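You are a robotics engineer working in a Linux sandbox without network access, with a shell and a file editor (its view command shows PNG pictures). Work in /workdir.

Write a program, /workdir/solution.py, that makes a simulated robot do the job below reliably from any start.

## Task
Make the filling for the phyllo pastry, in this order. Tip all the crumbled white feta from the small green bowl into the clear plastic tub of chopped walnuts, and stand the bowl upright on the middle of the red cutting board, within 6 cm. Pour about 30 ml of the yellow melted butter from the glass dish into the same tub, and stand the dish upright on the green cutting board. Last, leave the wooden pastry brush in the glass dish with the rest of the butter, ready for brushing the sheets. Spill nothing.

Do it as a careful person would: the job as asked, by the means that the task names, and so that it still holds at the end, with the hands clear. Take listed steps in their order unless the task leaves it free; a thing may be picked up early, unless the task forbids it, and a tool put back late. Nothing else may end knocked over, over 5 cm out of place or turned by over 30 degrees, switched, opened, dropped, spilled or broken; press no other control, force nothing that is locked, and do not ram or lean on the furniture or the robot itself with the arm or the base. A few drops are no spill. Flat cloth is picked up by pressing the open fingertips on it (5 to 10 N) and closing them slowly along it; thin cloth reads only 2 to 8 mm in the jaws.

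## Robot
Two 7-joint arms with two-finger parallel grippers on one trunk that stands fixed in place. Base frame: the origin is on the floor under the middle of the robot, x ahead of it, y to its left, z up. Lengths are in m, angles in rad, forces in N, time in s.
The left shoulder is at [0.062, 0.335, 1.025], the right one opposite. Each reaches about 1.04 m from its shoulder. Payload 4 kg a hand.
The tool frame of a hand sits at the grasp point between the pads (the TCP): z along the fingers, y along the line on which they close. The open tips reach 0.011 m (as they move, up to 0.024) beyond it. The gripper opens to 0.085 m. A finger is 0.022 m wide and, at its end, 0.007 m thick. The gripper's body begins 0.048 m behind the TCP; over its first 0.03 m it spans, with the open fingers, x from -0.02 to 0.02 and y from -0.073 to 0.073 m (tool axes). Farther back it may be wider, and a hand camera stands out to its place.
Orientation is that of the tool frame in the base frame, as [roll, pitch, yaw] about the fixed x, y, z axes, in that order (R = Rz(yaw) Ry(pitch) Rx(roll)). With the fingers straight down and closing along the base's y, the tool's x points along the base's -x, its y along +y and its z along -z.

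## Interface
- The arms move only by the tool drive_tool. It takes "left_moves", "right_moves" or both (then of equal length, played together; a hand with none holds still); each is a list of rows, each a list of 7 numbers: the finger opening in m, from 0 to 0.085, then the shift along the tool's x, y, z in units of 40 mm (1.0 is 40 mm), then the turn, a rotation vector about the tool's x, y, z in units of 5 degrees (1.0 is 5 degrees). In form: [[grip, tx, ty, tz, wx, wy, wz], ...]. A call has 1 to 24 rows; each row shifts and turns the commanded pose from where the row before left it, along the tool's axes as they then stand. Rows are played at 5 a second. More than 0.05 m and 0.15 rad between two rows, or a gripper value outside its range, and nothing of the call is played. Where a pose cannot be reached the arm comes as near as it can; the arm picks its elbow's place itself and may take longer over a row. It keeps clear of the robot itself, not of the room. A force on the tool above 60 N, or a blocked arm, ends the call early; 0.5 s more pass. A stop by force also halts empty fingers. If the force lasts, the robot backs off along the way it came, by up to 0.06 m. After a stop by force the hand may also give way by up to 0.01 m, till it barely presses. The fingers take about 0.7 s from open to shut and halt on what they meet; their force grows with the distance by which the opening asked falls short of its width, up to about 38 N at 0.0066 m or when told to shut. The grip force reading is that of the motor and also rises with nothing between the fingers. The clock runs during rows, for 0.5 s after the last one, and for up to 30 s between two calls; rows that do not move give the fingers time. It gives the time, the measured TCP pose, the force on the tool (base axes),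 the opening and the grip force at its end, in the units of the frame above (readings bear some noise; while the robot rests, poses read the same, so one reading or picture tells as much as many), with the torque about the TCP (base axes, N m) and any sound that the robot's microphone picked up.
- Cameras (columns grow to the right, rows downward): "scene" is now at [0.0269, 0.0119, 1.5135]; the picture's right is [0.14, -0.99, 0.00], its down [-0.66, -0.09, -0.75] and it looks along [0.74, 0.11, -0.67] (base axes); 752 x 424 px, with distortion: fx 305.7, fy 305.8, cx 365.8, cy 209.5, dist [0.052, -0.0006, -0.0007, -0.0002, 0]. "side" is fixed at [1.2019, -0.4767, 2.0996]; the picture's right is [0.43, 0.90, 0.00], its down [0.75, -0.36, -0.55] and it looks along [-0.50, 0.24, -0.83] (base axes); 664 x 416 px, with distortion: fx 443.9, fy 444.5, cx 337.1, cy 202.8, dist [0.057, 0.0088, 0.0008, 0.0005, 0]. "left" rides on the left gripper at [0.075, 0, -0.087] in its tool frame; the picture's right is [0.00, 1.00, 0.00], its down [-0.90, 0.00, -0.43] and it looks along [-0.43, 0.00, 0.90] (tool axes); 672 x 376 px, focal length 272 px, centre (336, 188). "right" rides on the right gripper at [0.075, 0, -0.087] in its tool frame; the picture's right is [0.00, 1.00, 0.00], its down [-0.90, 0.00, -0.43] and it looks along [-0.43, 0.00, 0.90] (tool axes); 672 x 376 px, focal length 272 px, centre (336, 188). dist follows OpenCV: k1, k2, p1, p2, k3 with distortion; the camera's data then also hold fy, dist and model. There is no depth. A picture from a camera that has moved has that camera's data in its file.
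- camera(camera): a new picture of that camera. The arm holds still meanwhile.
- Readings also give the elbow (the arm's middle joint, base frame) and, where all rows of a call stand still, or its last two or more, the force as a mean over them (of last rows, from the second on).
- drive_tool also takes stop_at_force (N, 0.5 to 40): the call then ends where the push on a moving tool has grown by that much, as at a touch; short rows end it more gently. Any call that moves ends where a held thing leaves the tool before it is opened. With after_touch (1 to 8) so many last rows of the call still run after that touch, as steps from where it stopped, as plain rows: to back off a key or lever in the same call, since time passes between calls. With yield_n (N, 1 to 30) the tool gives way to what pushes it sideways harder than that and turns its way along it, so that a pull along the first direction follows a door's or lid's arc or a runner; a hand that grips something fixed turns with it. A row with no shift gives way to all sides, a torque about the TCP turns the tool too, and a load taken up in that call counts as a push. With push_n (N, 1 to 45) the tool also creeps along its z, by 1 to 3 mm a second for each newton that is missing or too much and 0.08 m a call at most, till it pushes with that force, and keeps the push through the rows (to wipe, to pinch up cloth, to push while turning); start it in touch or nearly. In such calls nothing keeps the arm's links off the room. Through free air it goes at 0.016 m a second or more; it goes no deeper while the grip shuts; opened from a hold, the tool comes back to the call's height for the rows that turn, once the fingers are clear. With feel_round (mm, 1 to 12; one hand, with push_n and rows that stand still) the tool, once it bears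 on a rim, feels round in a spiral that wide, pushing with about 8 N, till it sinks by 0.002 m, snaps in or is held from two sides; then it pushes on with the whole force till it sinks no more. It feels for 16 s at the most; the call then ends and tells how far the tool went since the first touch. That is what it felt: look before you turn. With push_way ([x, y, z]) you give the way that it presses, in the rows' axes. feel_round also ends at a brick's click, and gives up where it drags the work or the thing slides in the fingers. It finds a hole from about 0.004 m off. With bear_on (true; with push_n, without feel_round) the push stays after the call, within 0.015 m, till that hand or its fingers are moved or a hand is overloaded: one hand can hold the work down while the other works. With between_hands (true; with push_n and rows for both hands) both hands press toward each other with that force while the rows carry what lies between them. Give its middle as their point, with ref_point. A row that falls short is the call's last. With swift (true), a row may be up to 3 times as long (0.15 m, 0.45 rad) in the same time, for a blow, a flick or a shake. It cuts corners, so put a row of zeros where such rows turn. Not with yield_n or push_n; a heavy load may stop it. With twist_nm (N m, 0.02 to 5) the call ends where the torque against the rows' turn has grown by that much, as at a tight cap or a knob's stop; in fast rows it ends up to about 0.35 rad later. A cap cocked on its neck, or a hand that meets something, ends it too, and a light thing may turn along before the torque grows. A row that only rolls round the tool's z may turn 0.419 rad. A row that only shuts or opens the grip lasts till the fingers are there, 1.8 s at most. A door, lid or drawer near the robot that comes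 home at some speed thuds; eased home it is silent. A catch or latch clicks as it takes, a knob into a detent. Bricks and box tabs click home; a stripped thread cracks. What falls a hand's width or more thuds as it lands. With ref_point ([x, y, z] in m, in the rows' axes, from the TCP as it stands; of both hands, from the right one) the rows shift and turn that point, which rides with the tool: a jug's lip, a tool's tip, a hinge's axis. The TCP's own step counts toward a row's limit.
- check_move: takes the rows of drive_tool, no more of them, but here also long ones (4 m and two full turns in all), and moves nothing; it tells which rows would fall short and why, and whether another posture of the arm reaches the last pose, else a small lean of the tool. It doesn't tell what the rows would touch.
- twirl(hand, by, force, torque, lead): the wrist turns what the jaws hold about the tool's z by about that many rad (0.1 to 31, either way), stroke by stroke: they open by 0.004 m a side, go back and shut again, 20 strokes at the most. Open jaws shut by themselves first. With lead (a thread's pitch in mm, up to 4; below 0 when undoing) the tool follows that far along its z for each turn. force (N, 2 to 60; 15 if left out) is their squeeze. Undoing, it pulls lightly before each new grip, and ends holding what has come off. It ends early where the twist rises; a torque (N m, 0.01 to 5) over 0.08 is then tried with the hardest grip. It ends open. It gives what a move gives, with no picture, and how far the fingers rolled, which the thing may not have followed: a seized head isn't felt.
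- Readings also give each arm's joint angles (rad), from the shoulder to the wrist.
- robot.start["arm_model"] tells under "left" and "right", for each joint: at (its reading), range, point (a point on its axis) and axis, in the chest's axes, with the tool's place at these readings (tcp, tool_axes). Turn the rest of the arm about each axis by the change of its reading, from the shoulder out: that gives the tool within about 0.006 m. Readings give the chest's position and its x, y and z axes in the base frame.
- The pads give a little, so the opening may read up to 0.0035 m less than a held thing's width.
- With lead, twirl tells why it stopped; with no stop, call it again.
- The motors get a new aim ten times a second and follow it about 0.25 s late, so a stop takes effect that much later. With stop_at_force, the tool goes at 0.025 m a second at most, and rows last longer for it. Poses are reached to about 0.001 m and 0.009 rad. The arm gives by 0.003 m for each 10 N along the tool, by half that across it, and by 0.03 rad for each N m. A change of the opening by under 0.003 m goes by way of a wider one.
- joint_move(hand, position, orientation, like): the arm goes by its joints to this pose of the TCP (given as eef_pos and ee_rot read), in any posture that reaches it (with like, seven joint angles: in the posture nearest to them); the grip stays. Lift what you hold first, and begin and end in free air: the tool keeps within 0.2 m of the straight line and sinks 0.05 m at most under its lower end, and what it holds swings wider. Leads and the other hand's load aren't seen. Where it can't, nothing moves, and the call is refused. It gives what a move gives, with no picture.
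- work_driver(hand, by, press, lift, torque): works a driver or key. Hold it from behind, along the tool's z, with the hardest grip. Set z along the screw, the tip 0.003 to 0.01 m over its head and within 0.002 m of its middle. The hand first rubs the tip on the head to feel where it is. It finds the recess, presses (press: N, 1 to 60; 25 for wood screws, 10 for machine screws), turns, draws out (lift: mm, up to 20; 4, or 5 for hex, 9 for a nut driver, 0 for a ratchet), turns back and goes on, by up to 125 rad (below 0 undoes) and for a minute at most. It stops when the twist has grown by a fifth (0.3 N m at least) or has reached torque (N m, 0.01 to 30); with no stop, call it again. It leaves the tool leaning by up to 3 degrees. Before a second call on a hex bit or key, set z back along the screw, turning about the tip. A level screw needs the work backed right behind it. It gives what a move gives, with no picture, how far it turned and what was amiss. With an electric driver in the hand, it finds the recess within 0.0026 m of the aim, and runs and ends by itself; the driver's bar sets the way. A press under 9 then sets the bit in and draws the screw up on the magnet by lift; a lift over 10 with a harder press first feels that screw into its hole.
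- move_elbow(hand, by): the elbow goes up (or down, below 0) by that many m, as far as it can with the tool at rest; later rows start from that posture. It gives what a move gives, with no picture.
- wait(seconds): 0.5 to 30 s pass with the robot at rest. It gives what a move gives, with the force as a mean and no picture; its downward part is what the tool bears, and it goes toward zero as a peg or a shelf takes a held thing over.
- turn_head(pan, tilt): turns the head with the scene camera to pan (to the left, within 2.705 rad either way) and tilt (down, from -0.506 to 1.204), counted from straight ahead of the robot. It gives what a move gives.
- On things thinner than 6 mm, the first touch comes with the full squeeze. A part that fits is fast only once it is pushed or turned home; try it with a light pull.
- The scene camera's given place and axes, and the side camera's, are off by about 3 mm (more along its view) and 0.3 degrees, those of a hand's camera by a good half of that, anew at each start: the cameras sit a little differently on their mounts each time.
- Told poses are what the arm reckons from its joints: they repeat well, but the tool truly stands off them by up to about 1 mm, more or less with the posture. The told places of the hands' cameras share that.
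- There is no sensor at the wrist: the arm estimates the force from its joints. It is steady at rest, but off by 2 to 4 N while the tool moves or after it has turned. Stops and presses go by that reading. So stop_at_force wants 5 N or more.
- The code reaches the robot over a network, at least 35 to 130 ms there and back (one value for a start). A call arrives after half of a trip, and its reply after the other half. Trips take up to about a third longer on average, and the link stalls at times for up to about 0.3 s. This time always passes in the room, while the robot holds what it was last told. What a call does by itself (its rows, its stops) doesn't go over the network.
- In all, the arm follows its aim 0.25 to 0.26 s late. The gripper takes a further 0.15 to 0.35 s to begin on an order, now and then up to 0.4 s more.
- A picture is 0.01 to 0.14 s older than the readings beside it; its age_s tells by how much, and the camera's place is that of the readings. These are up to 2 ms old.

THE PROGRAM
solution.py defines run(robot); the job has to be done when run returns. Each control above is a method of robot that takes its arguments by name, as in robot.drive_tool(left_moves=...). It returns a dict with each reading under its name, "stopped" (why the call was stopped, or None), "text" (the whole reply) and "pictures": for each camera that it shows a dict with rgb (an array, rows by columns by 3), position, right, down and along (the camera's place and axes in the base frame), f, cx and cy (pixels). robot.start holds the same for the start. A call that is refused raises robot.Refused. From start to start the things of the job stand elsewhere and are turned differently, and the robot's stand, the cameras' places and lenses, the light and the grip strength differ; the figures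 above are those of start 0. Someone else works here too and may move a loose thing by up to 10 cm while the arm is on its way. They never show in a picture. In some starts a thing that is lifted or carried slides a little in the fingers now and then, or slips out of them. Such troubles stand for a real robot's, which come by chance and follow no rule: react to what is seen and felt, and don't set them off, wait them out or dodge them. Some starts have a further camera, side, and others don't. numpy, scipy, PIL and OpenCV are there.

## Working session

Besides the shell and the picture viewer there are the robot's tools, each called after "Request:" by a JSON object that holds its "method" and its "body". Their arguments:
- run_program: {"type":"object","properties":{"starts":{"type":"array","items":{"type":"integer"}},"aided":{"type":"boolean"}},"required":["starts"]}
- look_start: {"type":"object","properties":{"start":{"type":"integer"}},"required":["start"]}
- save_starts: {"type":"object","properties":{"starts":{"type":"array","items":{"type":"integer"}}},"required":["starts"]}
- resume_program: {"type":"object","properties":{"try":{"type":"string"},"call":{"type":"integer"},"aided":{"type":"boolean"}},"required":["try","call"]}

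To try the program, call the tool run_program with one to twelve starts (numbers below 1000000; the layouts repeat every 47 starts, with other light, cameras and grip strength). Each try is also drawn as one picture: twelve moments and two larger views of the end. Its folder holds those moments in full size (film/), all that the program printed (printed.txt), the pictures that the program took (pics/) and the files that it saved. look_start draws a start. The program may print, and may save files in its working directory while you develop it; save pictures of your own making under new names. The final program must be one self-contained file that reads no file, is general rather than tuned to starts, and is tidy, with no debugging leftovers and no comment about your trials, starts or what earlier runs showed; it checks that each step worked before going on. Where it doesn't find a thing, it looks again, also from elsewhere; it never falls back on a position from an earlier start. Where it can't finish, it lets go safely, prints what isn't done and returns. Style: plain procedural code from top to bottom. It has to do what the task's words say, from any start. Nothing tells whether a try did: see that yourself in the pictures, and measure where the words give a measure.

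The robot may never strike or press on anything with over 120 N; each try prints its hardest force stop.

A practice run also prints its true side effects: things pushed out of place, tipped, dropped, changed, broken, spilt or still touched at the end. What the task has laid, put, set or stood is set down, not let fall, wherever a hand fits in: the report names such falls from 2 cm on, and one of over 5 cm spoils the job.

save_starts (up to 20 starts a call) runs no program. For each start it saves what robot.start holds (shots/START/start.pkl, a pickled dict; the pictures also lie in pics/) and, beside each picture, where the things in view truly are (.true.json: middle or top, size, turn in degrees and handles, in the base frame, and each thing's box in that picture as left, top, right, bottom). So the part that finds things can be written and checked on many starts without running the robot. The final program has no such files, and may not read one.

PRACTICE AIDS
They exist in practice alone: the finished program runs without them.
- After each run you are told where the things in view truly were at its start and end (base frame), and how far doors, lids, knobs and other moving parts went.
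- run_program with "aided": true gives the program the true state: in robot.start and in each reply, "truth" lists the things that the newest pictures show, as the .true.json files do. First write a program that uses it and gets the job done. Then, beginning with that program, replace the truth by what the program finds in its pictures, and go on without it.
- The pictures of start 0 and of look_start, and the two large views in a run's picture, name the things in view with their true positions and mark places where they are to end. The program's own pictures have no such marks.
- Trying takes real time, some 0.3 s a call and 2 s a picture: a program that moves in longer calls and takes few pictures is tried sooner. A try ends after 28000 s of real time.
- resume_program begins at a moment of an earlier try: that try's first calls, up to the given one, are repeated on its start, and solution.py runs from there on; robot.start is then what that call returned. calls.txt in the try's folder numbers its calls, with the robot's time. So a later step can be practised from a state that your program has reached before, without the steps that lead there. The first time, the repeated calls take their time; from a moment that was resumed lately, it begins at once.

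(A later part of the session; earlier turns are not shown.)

```bash
cd /workdir; cat src/a_head.py src/b_vision.py
```

```text
"""Makes the phyllo filling: the feta and 30 ml of butter go into the tub of walnuts.

Poses are 4 x 4 matrices in the base frame. A vessel's frame lies in the middle of its rim.
The brush's frame lies in its middle, with x toward the bristles. A "hold" is the pose of the
tool in the frame of the thing that it grips.
"""
from itertools import product
from types import SimpleNamespace

import cv2
import numpy as np
from numpy.linalg import inv, norm
from scipy import ndimage
from scipy.spatial.transform import Rotation

DEG = np.pi / 180
UP = np.array([0.0, 0.0, 1.0])

# The things of the job. A vessel's outline lists (radius, height) from its rim to its foot.
COUNTER = 0.94
FREE_AIR = COUNTER + 0.105
RED = SimpleNamespace(name="red board", size=(0.405, 0.276), top=COUNTER + 0.012)
GREEN = SimpleNamespace(name="green board", size=(0.400, 0.305), top=COUNTER + 0.016)
TUB = SimpleNamespace(name="tub", radius=0.061, height=0.083)
BOWL = SimpleNamespace(
    name="bowl", radius=0.046, height=0.056, wall=0.044, lean=10 * DEG, deepest=0.018,
    outline=np.array([(0.046, 0), (0.042, -0.026), (0.026, -0.056)]),
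    pitches=(42, 48, 36, 55, 30), lip=35 * DEG, lead=-0.02, dry_tilt=52 * DEG, full_tilt=132 * DEG)
DISH = SimpleNamespace(
    name="dish", radius=0.0612, height=0.054, wall=0.059, lean=15 * DEG, deepest=0.03,
    outline=np.array([(0.0625, 0), (0.053, -0.034), (0.046, -0.054)]),
    pitches=(48, 44, 55, 40, 36), lip=25 * DEG, lead=0.01, dry_tilt=22 * DEG, full_tilt=42 * DEG)
DISH_FLOOR, DISH_FLOOR_RADIUS = -0.047, 0.0455
BRUSH = SimpleNamespace(name="brush", height=0.005, tip=0.115, grip=-0.065)
BUTTER_ML = 30

# The robot. HAND_BALLS covers the hand with spheres (x, y, z, radius) in the tool frame.
OUTWARD = {"left": 1, "right": -1}
SHOULDER = {hand: np.array([0.06, 0.33 * sign, 1.025]) for hand, sign in OUTWARD.items()}
UPPER_ARM, FOREARM, HAND_LENGTH = 0.4208, 0.3143, 0.3095
HAND_BALLS = np.array([
    (0, 0.017, 0.008, 0.011), (0, -0.017, 0.008, 0.011), (0, 0.036, -0.032, 0.015),
    (0, -0.036, -0.032, 0.015), (0, 0.045, -0.07, 0.025), (0, -0.045, -0.07, 0.025),
    (0, 0, -0.11, 0.04), (0.08, 0, -0.098, 0.032), (0.056, 0.028, -0.165, 0.027),
    (0.056, -0.028, -0.165, 0.027), (0, 0, -0.17, 0.05), (0, 0, -0.24, 0.06), (0, 0, -0.31, 0.07)])
LENS, LENS_AXIS = np.array([0.075, 0, -0.087]), np.array([-0.43, 0, 0.903])
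RIM_OPENING, HANDLE_OPENING = 0.026, 0.04

# What is known at the moment; run() fills it in.
now = SimpleNamespace()


class Setback(Exception):
    """A step did not go as planned."""


# ---------------------------------------------------------------- geometry

def unit(vectors):
    return vectors / (norm(vectors, axis=-1, keepdims=True) + 1e-12)


def ramp(x, low, high):
    """0 up to low and 1 from high on, whichever of the two is larger."""
    return np.clip((x - low) / (high - low), 0, 1)


def heading(angle):
    return np.stack([np.cos(angle), np.sin(angle), np.zeros_like(angle)], -1)


def bearing(vectors):
    return np.arctan2(vectors[..., 1], vectors[..., 0])


def all_round(count):
    return np.arange(count) * 2 * np.pi / count


def shifted(shift):
    pose = np.tile(np.eye(4), np.shape(shift)[:-1] + (1, 1))
    pose[..., :3, 3] = shift
    return pose


def turned(vector):
    vector = np.asarray(vector, float)
    pose = shifted(np.zeros_like(vector))
    pose[..., :3, :3] = Rotation.from_rotvec(vector.reshape(-1, 3)).as_matrix().reshape(vector.shape + (3,))
    return pose


def yawed(angle):
    return turned(np.multiply.outer(angle, UP))


def pitched(angle):
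    return turned(np.multiply.outer(angle, [0, 1, 0]))


def raised(pose, height):
    return shifted(UP * height) @ pose


def pointing(yaw, pitch):
    """The tool's turn with the fingers along yaw, pitch below level, and the camera on top."""
    return yawed(yaw) @ pitched(np.add(pitch, np.pi / 2)) @ yawed(np.pi)


def placed(pose, points):
    return np.asarray(points) @ pose[:3, :3].T + pose[:3, 3]


def step_between(start, end):
    step = inv(start) @ end
    return step[:3, 3], Rotation.from_matrix(step[:3, :3]).as_rotvec()


def blend(start, end, share):
    shift, turn = step_between(start, end)
    return start @ shifted(shift * share) @ turned(turn * share)


def tilt_of(pose):
    return np.arccos(min(1.0, pose[2, 2]))


def where(thing):
    return now.poses[thing.name][:3, 3]


def margin_on(board, points):
    """How far the points lie inside the board's edges."""
    local = placed(inv(now.poses[board.name]), points)
    return (np.array(board.size) / 2 - abs(local[..., :2])).min(-1)


def standing(thing, points):
    """The points, brought to the height of the thing's frame when it rests there."""
    points = np.array(points, float)
    ground = np.full(points.shape[:-1], COUNTER)
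    for board in (RED, GREEN):
        ground = np.where(margin_on(board, points) > 0, board.top, ground)
    points[..., 2] = ground + thing.height
    return points


def gap_to_brush(brush, points):
    """Level distance from the points to the brush's middle line."""
    local = placed(inv(brush), points)
    return np.hypot(np.maximum(0, abs(local[..., 0]) - BRUSH.tip), local[..., 1])


# ---------------------------------------------------------------- reading pictures

def project(picture, points):
    offset = np.asarray(points) - picture["position"]
    depth = np.maximum(offset @ picture["along"], 1e-3)
    x, y = offset @ picture["right"] / depth, offset @ picture["down"] / depth
    if "dist" in picture:
        k1, k2, p1, p2, k3 = picture["dist"]
        r2 = np.minimum(x * x + y * y, 4)
        gain = 1 + r2 * (k1 + r2 * (k2 + r2 * k3))
        x, y = x * gain + 2 * p1 * x * y + p2 * (r2 + 2 * x * x), y * gain + 2 * p2 * x * y + p1 * (r2 + 2 * y * y)
    return np.stack([picture["cx"] + picture["f"] * x, picture["cy"] + picture.get("fy", picture["f"]) * y], -1) - 0.5


def sample(image, pixels):
    grid = np.clip(pixels, -9, 9999).astype(np.float32).reshape(-1, pixels.shape[-2], 2)
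    parts = [cv2.remap(image, part, None, cv2.INTER_LINEAR) for part in np.array_split(grid, len(grid) // 30000 + 1)]
    return np.concatenate(parts).reshape(pixels.shape[:-1] + image.shape[2:])


def ring(radius, height=0.0, count=20):
    return radius * heading(all_round(count)) + height * UP


def blurred(image, sigma):
    return cv2.GaussianBlur(image, (0, 0), sigma)


def own_shapes(hand):
    """Point clouds of the fingers and of the vessel in them, which hide part of the hand's view."""
    tool, half = tool_pose(hand), now.readings[hand + "_gripper_width"] / 2
    tip = 0.023 - 0.013 * (abs(half) / 0.0425) ** 2.5
    finger = [(0, 0), (0.008, 0), (0.013, -0.02), (0.013, -0.08), (0, -0.08)]
    knuckle = [(0.002, -0.045), (0.034, -0.045), (0.052, -0.075), (0.002, -0.075)]
    return [placed(tool, [(x, side * (half + y), tip + z) for y, z in part for x in (-0.012, 0.012)])
            for part in (finger, knuckle) for side in (1, -1)]


def masked(picture, shapes):
    """The picture with the outlines of the shapes marked as hidden."""
    hidden = np.zeros(picture["open"].shape, np.uint8)
    for shape in shapes:
        cv2.fillConvexPoly(hidden, cv2.convexHull(np.round(project(picture, shape)).astype(np.int32)), 1)
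    hidden = cv2.dilate(hidden, np.ones((7, 7), np.uint8), borderValue=1)
    return {**picture, "open": picture["open"] * (1 - hidden)}


def with_materials(picture):
    """The picture with maps, from 0 to 1, of how much each pixel looks like each material."""
    smooth = blurred(picture["rgb"].astype(np.float32), 0.8)
    red, green, blue = cv2.split(smooth)
    warmth = (red - green) / (red + green + 10)
    yellow = (np.minimum(red, green) - blue) / (np.maximum(red, green) + 15)
    down, across = np.gradient(np.log(smooth.mean(2) + 20))
    xx, yy, xy = blurred(across * across, 2), blurred(down * down, 2), blurred(across * down, 2)
    grain = np.sqrt(np.maximum(0, (xx + yy) / 2 - np.hypot((xx - yy) / 2, xy)))
    return {
        **picture, "smooth": smooth, "yellow": yellow, "open": np.ones_like(red),
        RED.name: ramp(warmth, 0.2, 0.26) * ramp(red, 70, 100) * ramp(yellow, 0.26, 0.2),
        GREEN.name: ramp(warmth, -0.12, -0.18) * ramp(green, 50, 80),
        "olive": ramp(yellow, 0.28, 0.42) * ramp(warmth, 0.02, -0.01) * ramp(warmth, -0.2, -0.14),
        "butter": (ramp(yellow, 0.33, 0.48) * ramp(warmth, -0.04, -0.01) * ramp(warmth, 0.14, 0.1)
                   * ramp(red, 100, 140)),
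        "glare": ramp(smooth.min(2), 150, 210),
        "crumbs": ramp(grain, 0.015, 0.04) * ramp(blurred(yellow, 2), 0.14, 0.22),
        "wood": ramp(yellow, 0.19, 0.32) * ramp(warmth, 0.03, 0.07) * ramp(warmth, 0.32, 0.24) * ramp(red, 60, 100)}


def take_picture(camera):
    picture = with_materials(now.robot.camera(camera=camera)["pictures"][camera])
    return masked(picture, own_shapes(camera) if camera in SHOULDER else [])


def share_of(picture, material, poses, points):
    """For each pose: which share of these points of it shows the material. Hidden ones count for little."""
    pixels = project(picture, points @ np.swapaxes(poses[:, :3, :3], 1, 2) + poses[:, None, :3, 3])
    seen = sample(picture["open"], pixels)
    return (sample(picture[material], pixels) * seen).mean(1) / (0.25 + 0.75 * seen.mean(1))


def likeness(picture, thing, poses):
    """For each pose: how much the picture looks like the thing standing there, from 0 to 1."""
    if thing is BRUSH:
        stations = [(-0.105, 0.007), (-0.09, 0.01), (-0.07, 0.0105), (-0.05, 0.009), (-0.03, 0.007), (-0.01, 0.01),
                    (0.012, 0.021), (0.03, 0.021), (0.075, 0.021), (0.105, 0.021)]
        inside = [(x, side * half * 0.6, 0.002) for x, half in stations for side in (1, -1)]
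        outside = [(x, side * (half + 0.005), 0.002) for x, half in stations for side in (1, -1)]
        outside += [(-0.121, 0, 0), (0.122, 0.01, 0), (0.122, -0.01, 0)]
        return share_of(picture, "wood", poses, inside) - share_of(picture, "wood", poses, outside)
    if thing is BOWL:
        return (share_of(picture, "olive", poses, ring(0.041, -0.003))
                - share_of(picture, "olive", poses, ring(0.054, -0.003)))
    if thing is DISH:
        pool = np.vstack([ring(0.043, -0.034), ring(0.025, -0.034, 8)])
        butter = share_of(picture, "butter", poses, pool)
        return (butter + np.minimum(2 * butter, 0.7 * share_of(picture, "glare", poses, pool))
                - share_of(picture, "butter", poses, ring(0.06, -0.036)))
    heap, around = np.vstack([ring(0.038, -0.06), ring(0.018, -0.06, 8)]), ring(0.058, -0.06)
    return (share_of(picture, "crumbs", poses, heap) - 0.5 * share_of(picture, "crumbs", poses, around)
            - share_of(picture, "olive", poses, np.vstack([heap, ring(0.047, -0.06)])))


def square(reach, step):
    line = np.arange(-reach, reach + step / 2, step)
    return np.stack(np.meshgrid(line, line, [0]), -1).reshape(-1, 3)


def best_match(picture, thing, near, reach):
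    """The likeliest pose of the resting thing within reach of a point, and its likeness."""
    spots, yaws = standing(thing, near + square(reach, 0.008)), np.zeros(1)
    if thing is BRUSH:
        wooden = share_of(picture, "wood", shifted(spots), ring(0.004, 0, 3))
        spots, yaws = spots[np.argsort(-wooden)[:400]], all_round(60)
    poses = (shifted(spots)[:, None] @ yawed(yaws)).reshape(-1, 4, 4)
    best = poses[likeness(picture, thing, poses).argmax()]
    shifts, turns = square(0.012, 0.0015), np.arange(-6, 7) * DEG if thing is BRUSH else np.zeros(1)
    poses = (best @ shifted(shifts)[:, None] @ yawed(turns)).reshape(-1, 4, 4)
    scores = likeness(picture, thing, poses).reshape(len(shifts), len(turns))
    weights = np.exp((scores - scores.max()) / 0.02)
    weights /= weights.sum()
    return best @ shifted(weights.sum(1) @ shifts) @ yawed(weights.sum(0) @ turns), scores.max()


def rim_evidence(picture, vessel, pixels, normals, widths):
    """How much the picture looks like the vessel's rim at each of the pixels.

    The bowl's rim is the edge of its green; a clear vessel's is a band unlike both of its sides.
    """
    shades = np.log(picture["smooth"] + 20) @ np.float32([[1 / 3, -2.5, -0.8], [1 / 3, 2.5, -0.8], [1 / 3, 0, 1.6]])
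    along = (normals[:, ::-1] * [1, -1])[:, None]
    offsets = ([0 * widths - 1.5, 0 * widths + 1.5] if vessel is BOWL
               else [-0.2 * widths, -0.5 * widths - 1.2, 0.2 * widths, 0.5 * widths + 1.2])
    seen = [np.median([sample(shades, pixels + (normals * offset[:, None])[:, None] + step * along)
                       for step in (-2, 0, 2)], 0) for offset in offsets]
    if vessel is BOWL:
        green = [sample(picture["olive"], pixels + step * normals[:, None]) for step in (-2.5, 2.5)]
        contrast = norm(seen[0] - seen[1], axis=-1)
        return contrast / (contrast + 0.3) * (0.3 + 0.7 * green[0]) * (1 - 0.6 * green[1])
    inner, outer = seen[0] - seen[1], seen[2] - seen[3]
    contrast = (np.minimum(norm(inner, axis=-1), norm(outer, axis=-1))
                * np.clip((unit(inner) * unit(outer)).sum(-1), 0, 1))
    return contrast / (contrast + 0.12) * (1 - 0.7 * sample(picture["butter"], pixels))


def nudged(vessel, pose, change):
    """The pose shifted along its axes and tilted about the place on the rim where the fingers would be."""
    pivot = shifted([-vessel.radius, 0, 0])
    return pose @ pivot @ shifted(change[:3]) @ turned([change[3], change[4], 0]) @ inv(pivot)


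def fit_rim(picture, vessel, pose, doubt):
    """Fits the vessel's pose to its rim in the picture. Gives it with the strength of the fit.

    The doubt is how far the given pose may be off in x, y, z and in its two tilts.
    """
    rim, doubt, chance = ring(vessel.radius, 0, 120), np.array(doubt), np.random.default_rng(0)
    each = np.arange(len(rim))
    for shrink in (1, 0.3):
        pixels = project(picture, placed(pose, rim))
        normals = unit(np.roll(pixels, -1, 0) - np.roll(pixels, 1, 0))[:, ::-1] * [1, -1]
        normals *= np.sign(((pixels - pixels.mean(0)) * normals).sum())
        moved = project(picture, [placed(nudged(vessel, pose, 1e-4 * axis), rim) for axis in np.eye(5)])
        slopes = ((moved - pixels) * normals).sum(-1).T / 1e-4
        widths, slopes = 0.004 * norm(slopes[:, :3], axis=1), slopes * doubt * shrink
        seen = sample(picture["open"], pixels) > 0.99
        if seen.mean() < 0.2:
            return pose, 0.0
        span = int(np.clip(2.5 * np.median(norm(slopes[seen], axis=1)) + 4, 6, 60))
        offsets = np.arange(-span, span + 0.1, 0.5)
        across = pixels[:, None] + normals[:, None] * offsets[:, None]
        seen = sample(picture["open"], across) > 0.99
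        evidence = rim_evidence(picture, vessel, across, normals, widths) * seen
        changes = np.zeros((1, 5))
        for scatter, blur in ((1, 3), (0.4, 2), (0.15, 1.5), (0.06, 1)):
            changes = np.vstack([changes, chance.choice(changes, 2000) + scatter * chance.standard_normal((2000, 5))])
            hits = np.clip(np.round(2 * (changes @ slopes.T + span)).astype(int), 0, len(offsets) - 1)
            scores = ndimage.gaussian_filter1d(np.where(seen, evidence, 0.15), blur, axis=1)[each, hits].mean(1)
            changes = changes[np.argsort(0.003 * shrink * (changes ** 2).sum(1) - scores)[:25]]
        change = changes[0]
        for _ in range(4):
            expected = slopes @ change
            pull = evidence ** 3 * np.exp(-0.5 * ((offsets - expected[:, None]) / 1.5) ** 2)
            misses = (pull * offsets).sum(1) / (pull.sum(1) + 1e-9) - expected
            hits = np.clip(np.round(2 * (expected + span)).astype(int), 0, len(offsets) - 1)
            weighted = slopes.T * evidence[each, hits] / (1 + misses ** 2)
            change = change + np.linalg.solve(weighted @ slopes + 0.01 * np.eye(5), weighted @ misses)
        pose = nudged(vessel, pose, change * doubt * shrink)
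    return pose, evidence[each, hits].sum() / max(30, seen[each, hits].sum())


def recognise(picture, thing, near, reach):
    """Notes where the resting thing is, if the picture shows it beyond doubt. Tells whether it does."""
    pose, score = best_match(picture, thing, near, reach)
    sure = score > 0.35
    if thing is not BRUSH:
        fitted, strength = fit_rim(picture, thing, pose, (0.005, 0.005, 0.003, 0, 0))
        pose = shifted(picture["along"] * (pose[2, 3] - fitted[2, 3]) / picture["along"][2]) @ fitted
        sure = sure and strength > 0.25
    if sure:
        now.poses[thing.name] = pose
    return sure


def glimpse(picture, thing, near, reach):
    """Notes roughly where the thing is, if the picture shows it from afar. Tells whether it does."""
    pose, score = best_match(picture, thing, near, reach)
    if score > 0.3:
        now.poses[thing.name] = pose
    return score > 0.3


def recognise_board(picture, board):
    """Notes the board's pose, with x along its length, if the picture shows all of its extent."""
    grid = square(1.1, 0.003) + [0.3, 0, board.top]
    side = round(len(grid) ** 0.5)
    coloured = sample(picture[board.name], project(picture, grid.reshape(side, side, 3))) > 0.5
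    coloured = ndimage.binary_opening(coloured, iterations=2)
    patches = ndimage.label(ndimage.binary_dilation(coloured, iterations=2))[0] * coloured
    if not coloured.any():
        return False
    points = grid[patches.ravel() == np.bincount(patches[coloured]).argmax(), :2]
    middle, size, angle = cv2.minAreaRect(points.astype(np.float32))
    if abs(np.sort(size)[::-1] - board.size).max() > 0.03:
        return False
    now.poses[board.name] = shifted([*middle, board.top]) @ yawed((angle + 90 * (size[0] < size[1])) * DEG)
    return True


def dish_radius(height):
    return DISH_FLOOR_RADIUS + (DISH.wall - DISH_FLOOR_RADIUS) * (1 - height / DISH_FLOOR)


def butter_below(level, tilt=0.0):
    """The millilitres in the tilted dish when the butter stands at a level above the middle of its rim."""
    heights, step = np.linspace(DISH_FLOOR, 0, 470, retstep=True)
    radii = dish_radius(heights)
    cut = np.clip((np.cos(tilt) * heights - level) / max(np.sin(tilt), 0.01) / radii, -1, 1)
    return 1e6 * step * (radii ** 2 * (np.arccos(cut) - cut * np.sqrt(1 - cut ** 2))).sum()


def butter_in(picture, dish):
    """The millilitres in the upright dish, from the line where the butter meets its far wall."""
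    levels = np.arange(DISH_FLOOR + 0.002, -0.012, 0.0001)
    spokes = heading(all_round(90))
    heights = levels - np.outer(spokes @ dish[2, :3], dish_radius(levels))
    points = placed(dish, spokes[:, None] * dish_radius(heights)[..., None] + heights[..., None] * UP)
    inward = (np.sin(DISH.lean) * UP - np.cos(DISH.lean) * spokes) @ dish[:3, :3].T
    facing = (unit(picture["position"] - points[:, 0]) * inward).sum(1) > 0.35
    pixels = project(picture, points[facing])
    upward = unit(pixels[:, -1:] - pixels[:, :1])
    drop = sample(picture["smooth"], pixels - 1.5 * upward) - sample(picture["smooth"], pixels + 1.5 * upward)
    edges = np.maximum(0, np.minimum(drop[..., 1], drop[..., 1] - drop[..., 2]))
    edges *= sample(picture["butter"], pixels - 3 * upward) * (sample(picture["open"], pixels) > 0.99)
    edges *= abs(levels - levels[edges.sum(0).argmax()]) < 0.003
    edges = ndimage.gaussian_filter1d(edges, 3, axis=1)
    clear = edges.max(1) > max(20, 0.6 * edges.max())
    if clear.sum() < 4:
        raise Setback("the butter's level cannot be seen")
    return butter_below(np.median(levels[edges[clear].argmax(1)]))


def feta_in(picture, bowl):
    """Whether the upright bowl shows crumbs on its smooth floor."""
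    floor = np.vstack([ring(0.006, -0.045, 8), ring(0.012, -0.045)])
    return share_of(picture, "crumbs", bowl[None], floor)[0] > 0.25
```

```bash
cd /workdir; cat src/c_motion.py
```

```text
# ---------------------------------------------------------------- moving the arms

def tool_pose(hand):
    turn = Rotation.from_euler("xyz", now.readings[hand + "_ee_rot"]).as_rotvec()
    return shifted(now.readings[hand + "_eef_pos"]) @ turned(turn)


def wrist_of(hand, poses):
    """Where the wrist is, seen from the shoulder."""
    return poses[..., :3, 3] - HAND_LENGTH * poses[..., :3, 2] - SHOULDER[hand]


def balls_of(poses):
    return HAND_BALLS[:, :3] @ np.swapaxes(poses[..., :3, :3], -1, -2) + poses[..., None, :3, 3]


def other_vessels(thing):
    return [v for v in (TUB, BOWL, DISH) if v is not thing and v.name in now.poses]


def effort(hand, poses, thing=None):
    """How near each tool pose comes to the arm's limits or to anything but the thing in hand.

    It is infinite where the pose will not do.
    """
    wrist = wrist_of(hand, poses)
    span, out = norm(wrist, axis=-1), norm(wrist[..., :2], axis=-1)
    at_wrist = np.arccos(np.clip((span ** 2 + FOREARM ** 2 - UPPER_ARM ** 2) / (2 * span * FOREARM), -1, 1))
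    joint = inv(pointing(bearing(wrist), at_wrist - np.arctan2(wrist[..., 2], out))) @ poses
    bend = np.arccos(np.clip(joint[..., 2, 2], -1, 1))
    roll = np.arctan2(joint[..., 1, 0] - joint[..., 0, 1], joint[..., 0, 0] + joint[..., 1, 1])
    balls = balls_of(poses)
    gaps = np.minimum(balls[..., 2] - COUNTER + 0.002, balls[..., 0] - 0.04)
    for vessel in other_vessels(thing):
        offset = balls - where(vessel)
        beside = np.maximum(0, norm(offset[..., :2], axis=-1) - vessel.radius)
        gaps = np.minimum(gaps, np.hypot(beside, np.maximum(0, offset[..., 2])) - 0.008)
    loads = np.array([
        ramp(span, 0.69, 0.728), ramp(span, 0.40, 0.29), ramp(out, 0.24, 0.10), ramp(bend, 1.2, 1.97),
        ramp(abs(roll), 1.5, 2.9), ramp((gaps - HAND_BALLS[:, 3]).min(-1), 0.02, 0)])
    return np.where(loads.max(0) < 1, (loads ** 2).sum(0), np.inf)


def cheapest(costs, count):
    """Indices of the lowest finite costs, lowest first."""
    order = np.argsort(costs, axis=None)[:count]
    return [np.unravel_index(i, costs.shape) for i in order if np.isfinite(costs.flat[i])]


def rows_along(poses, opening):
    steps = [step_between(start, end) for start, end in zip(poses, poses[1:])]
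    return [[opening, *(shift / 0.04).tolist(), *(turn / (5 * DEG)).tolist()] for shift, turn in steps]


def in_reach(hand, way):
    rows = rows_along([tool_pose(hand), *way], now.opening[hand])
    return "every row is in reach" in now.robot.check_move(**{hand + "_moves": rows})["text"]


def drive(hand, way, speed, spin, **options):
    """Leads the tool through the poses, easing in and out. Gives why it stopped early, if it did."""
    way = [tool_pose(hand), *way]
    steps = [step_between(start, end) for start, end in zip(way, way[1:])]
    marks = np.cumsum([0] + [5 * max(norm(shift) / speed, norm(turn) / spin, 1e-6) for shift, turn in steps])
    calls = int(np.ceil(marks[-1] / 21))
    count = int(np.ceil(marks[-1] / calls + 3))
    pace = np.minimum(4, np.minimum(np.arange(count) + 1, count - np.arange(count)))
    for call in range(calls):
        poses = [tool_pose(hand)]
        for at in np.interp((call + np.cumsum(pace) / pace.sum()) / calls, marks / marks[-1], range(len(way))):
            leg = min(int(at), len(way) - 2)
            poses.append(blend(way[leg], way[leg + 1], at - leg))
        now.readings = now.robot.drive_tool(**{hand + "_moves": rows_along(poses, now.opening[hand])}, **options)
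        if now.readings["stopped"]:
            break
    return now.readings["stopped"]


def move(hand, way, speed=0.24, spin=0.72):
    """Like drive, but the tool has to arrive, and with what it held."""
    stopped = drive(hand, way, speed, spin)
    if now.held and (now.readings[hand + "_gripper_width"] < 0.002 or "left the tool" in (stopped or "")):
        lost, now.held = now.held, None
        raise Setback(f"the {lost.name} slipped out of the fingers")
    shift, turn = step_between(way[-1], tool_pose(hand))
    if stopped or norm(shift) > 0.008 or norm(turn) > 4 * DEG:
        raise Setback(stopped or f"the {hand} hand fell short")


def set_fingers(hand, opening):
    now.opening[hand] = opening
    now.readings = now.robot.drive_tool(**{hand + "_moves": [[opening, 0, 0, 0, 0, 0, 0]]})
    return now.readings[hand + "_gripper_width"]


def aloft(hand, pose, thing=None, hold=None):
    """The pose, raised till hand and load are in free air, and drawn in as far as the reach demands."""
    lowest = (balls_of(pose)[:, 2] - HAND_BALLS[:, 3]).min()
    if thing is BRUSH:
        lowest = min(lowest, placed(pose @ inv(hold), [BRUSH.tip, 0, -0.015])[2])
    elif thing:
        lowest = min(lowest, (pose @ inv(hold))[2, 3] - thing.height)
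    rise = max(0, FREE_AIR - lowest)
    wrist = wrist_of(hand, pose)
    farthest = np.sqrt(max(0.01, max(norm(wrist) - 0.1 * rise, 0.69) ** 2 - (wrist[2] + rise) ** 2))
    return shifted(UP * rise - heading(bearing(wrist)) * max(0, norm(wrist[:2]) - farthest)) @ pose


def route(hand, start, goal, thing=None, hold=None):
    """Up into free air, round the shoulder, and down to the goal."""
    ends = [aloft(hand, pose, thing, hold) for pose in (start, goal)]
    angles = [bearing(wrist_of(hand, pose)) for pose in ends]
    shoulder, wrist = shifted(SHOULDER[hand]), shifted([0, 0, HAND_LENGTH])
    first, last = [inv(shoulder @ yawed(angle)) @ pose @ inv(wrist) for angle, pose in zip(angles, ends)]
    sweep = [shoulder @ yawed(np.interp(share, (0, 1), angles)) @ blend(first, last, share) @ wrist
             for share in np.linspace(0, 1, 5)]
    return [aloft(hand, pose, thing, hold) for pose in sweep] + [goal]


def route_to(hand, goal):
    return route(hand, tool_pose(hand), goal, now.held, now.hold)


def swing(hand, goal):
    """Takes the empty hand to a pose high in the air by the joints, which also unwinds the arm."""
    start = tool_pose(hand)
    if start[2, 3] < FREE_AIR + 0.14:
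        high = aloft(hand, start)
        drive(hand, [high, raised(high, FREE_AIR + 0.16 - high[2, 3])], 0.24, 0.72)
    now.readings = now.robot.joint_move(
        hand=hand, position=goal[:3, 3].tolist(),
        orientation=Rotation.from_matrix(goal[:3, :3]).as_euler("xyz").tolist(),
        like=[-float(bearing(wrist_of(hand, goal))), 0.3, 0, 1.2, 0, 1.3, 0])
    if now.readings["stopped"]:
        raise Setback(now.readings["stopped"])


def park(hand, unwind=False):
    """Takes the empty hand up and aside, out of the other's way and out of the head's view."""
    rest = shifted([0.36, 0.66 * OUTWARD[hand], 1.25]) @ pointing(0.83 * OUTWARD[hand], 65 * DEG)
    way = route_to(hand, rest)
    if unwind or not in_reach(hand, way):
        swing(hand, rest)
    else:
        move(hand, way)
    now.out.discard(hand)


def travel(hand, goal):
    """Takes the empty hand to the goal, once the other is parked."""
    for other in now.out - {hand}:
        park(other)
    if not in_reach(hand, route_to(hand, goal)):
        park(hand, unwind=True)
    now.out.add(hand)
    move(hand, route_to(hand, goal))
```

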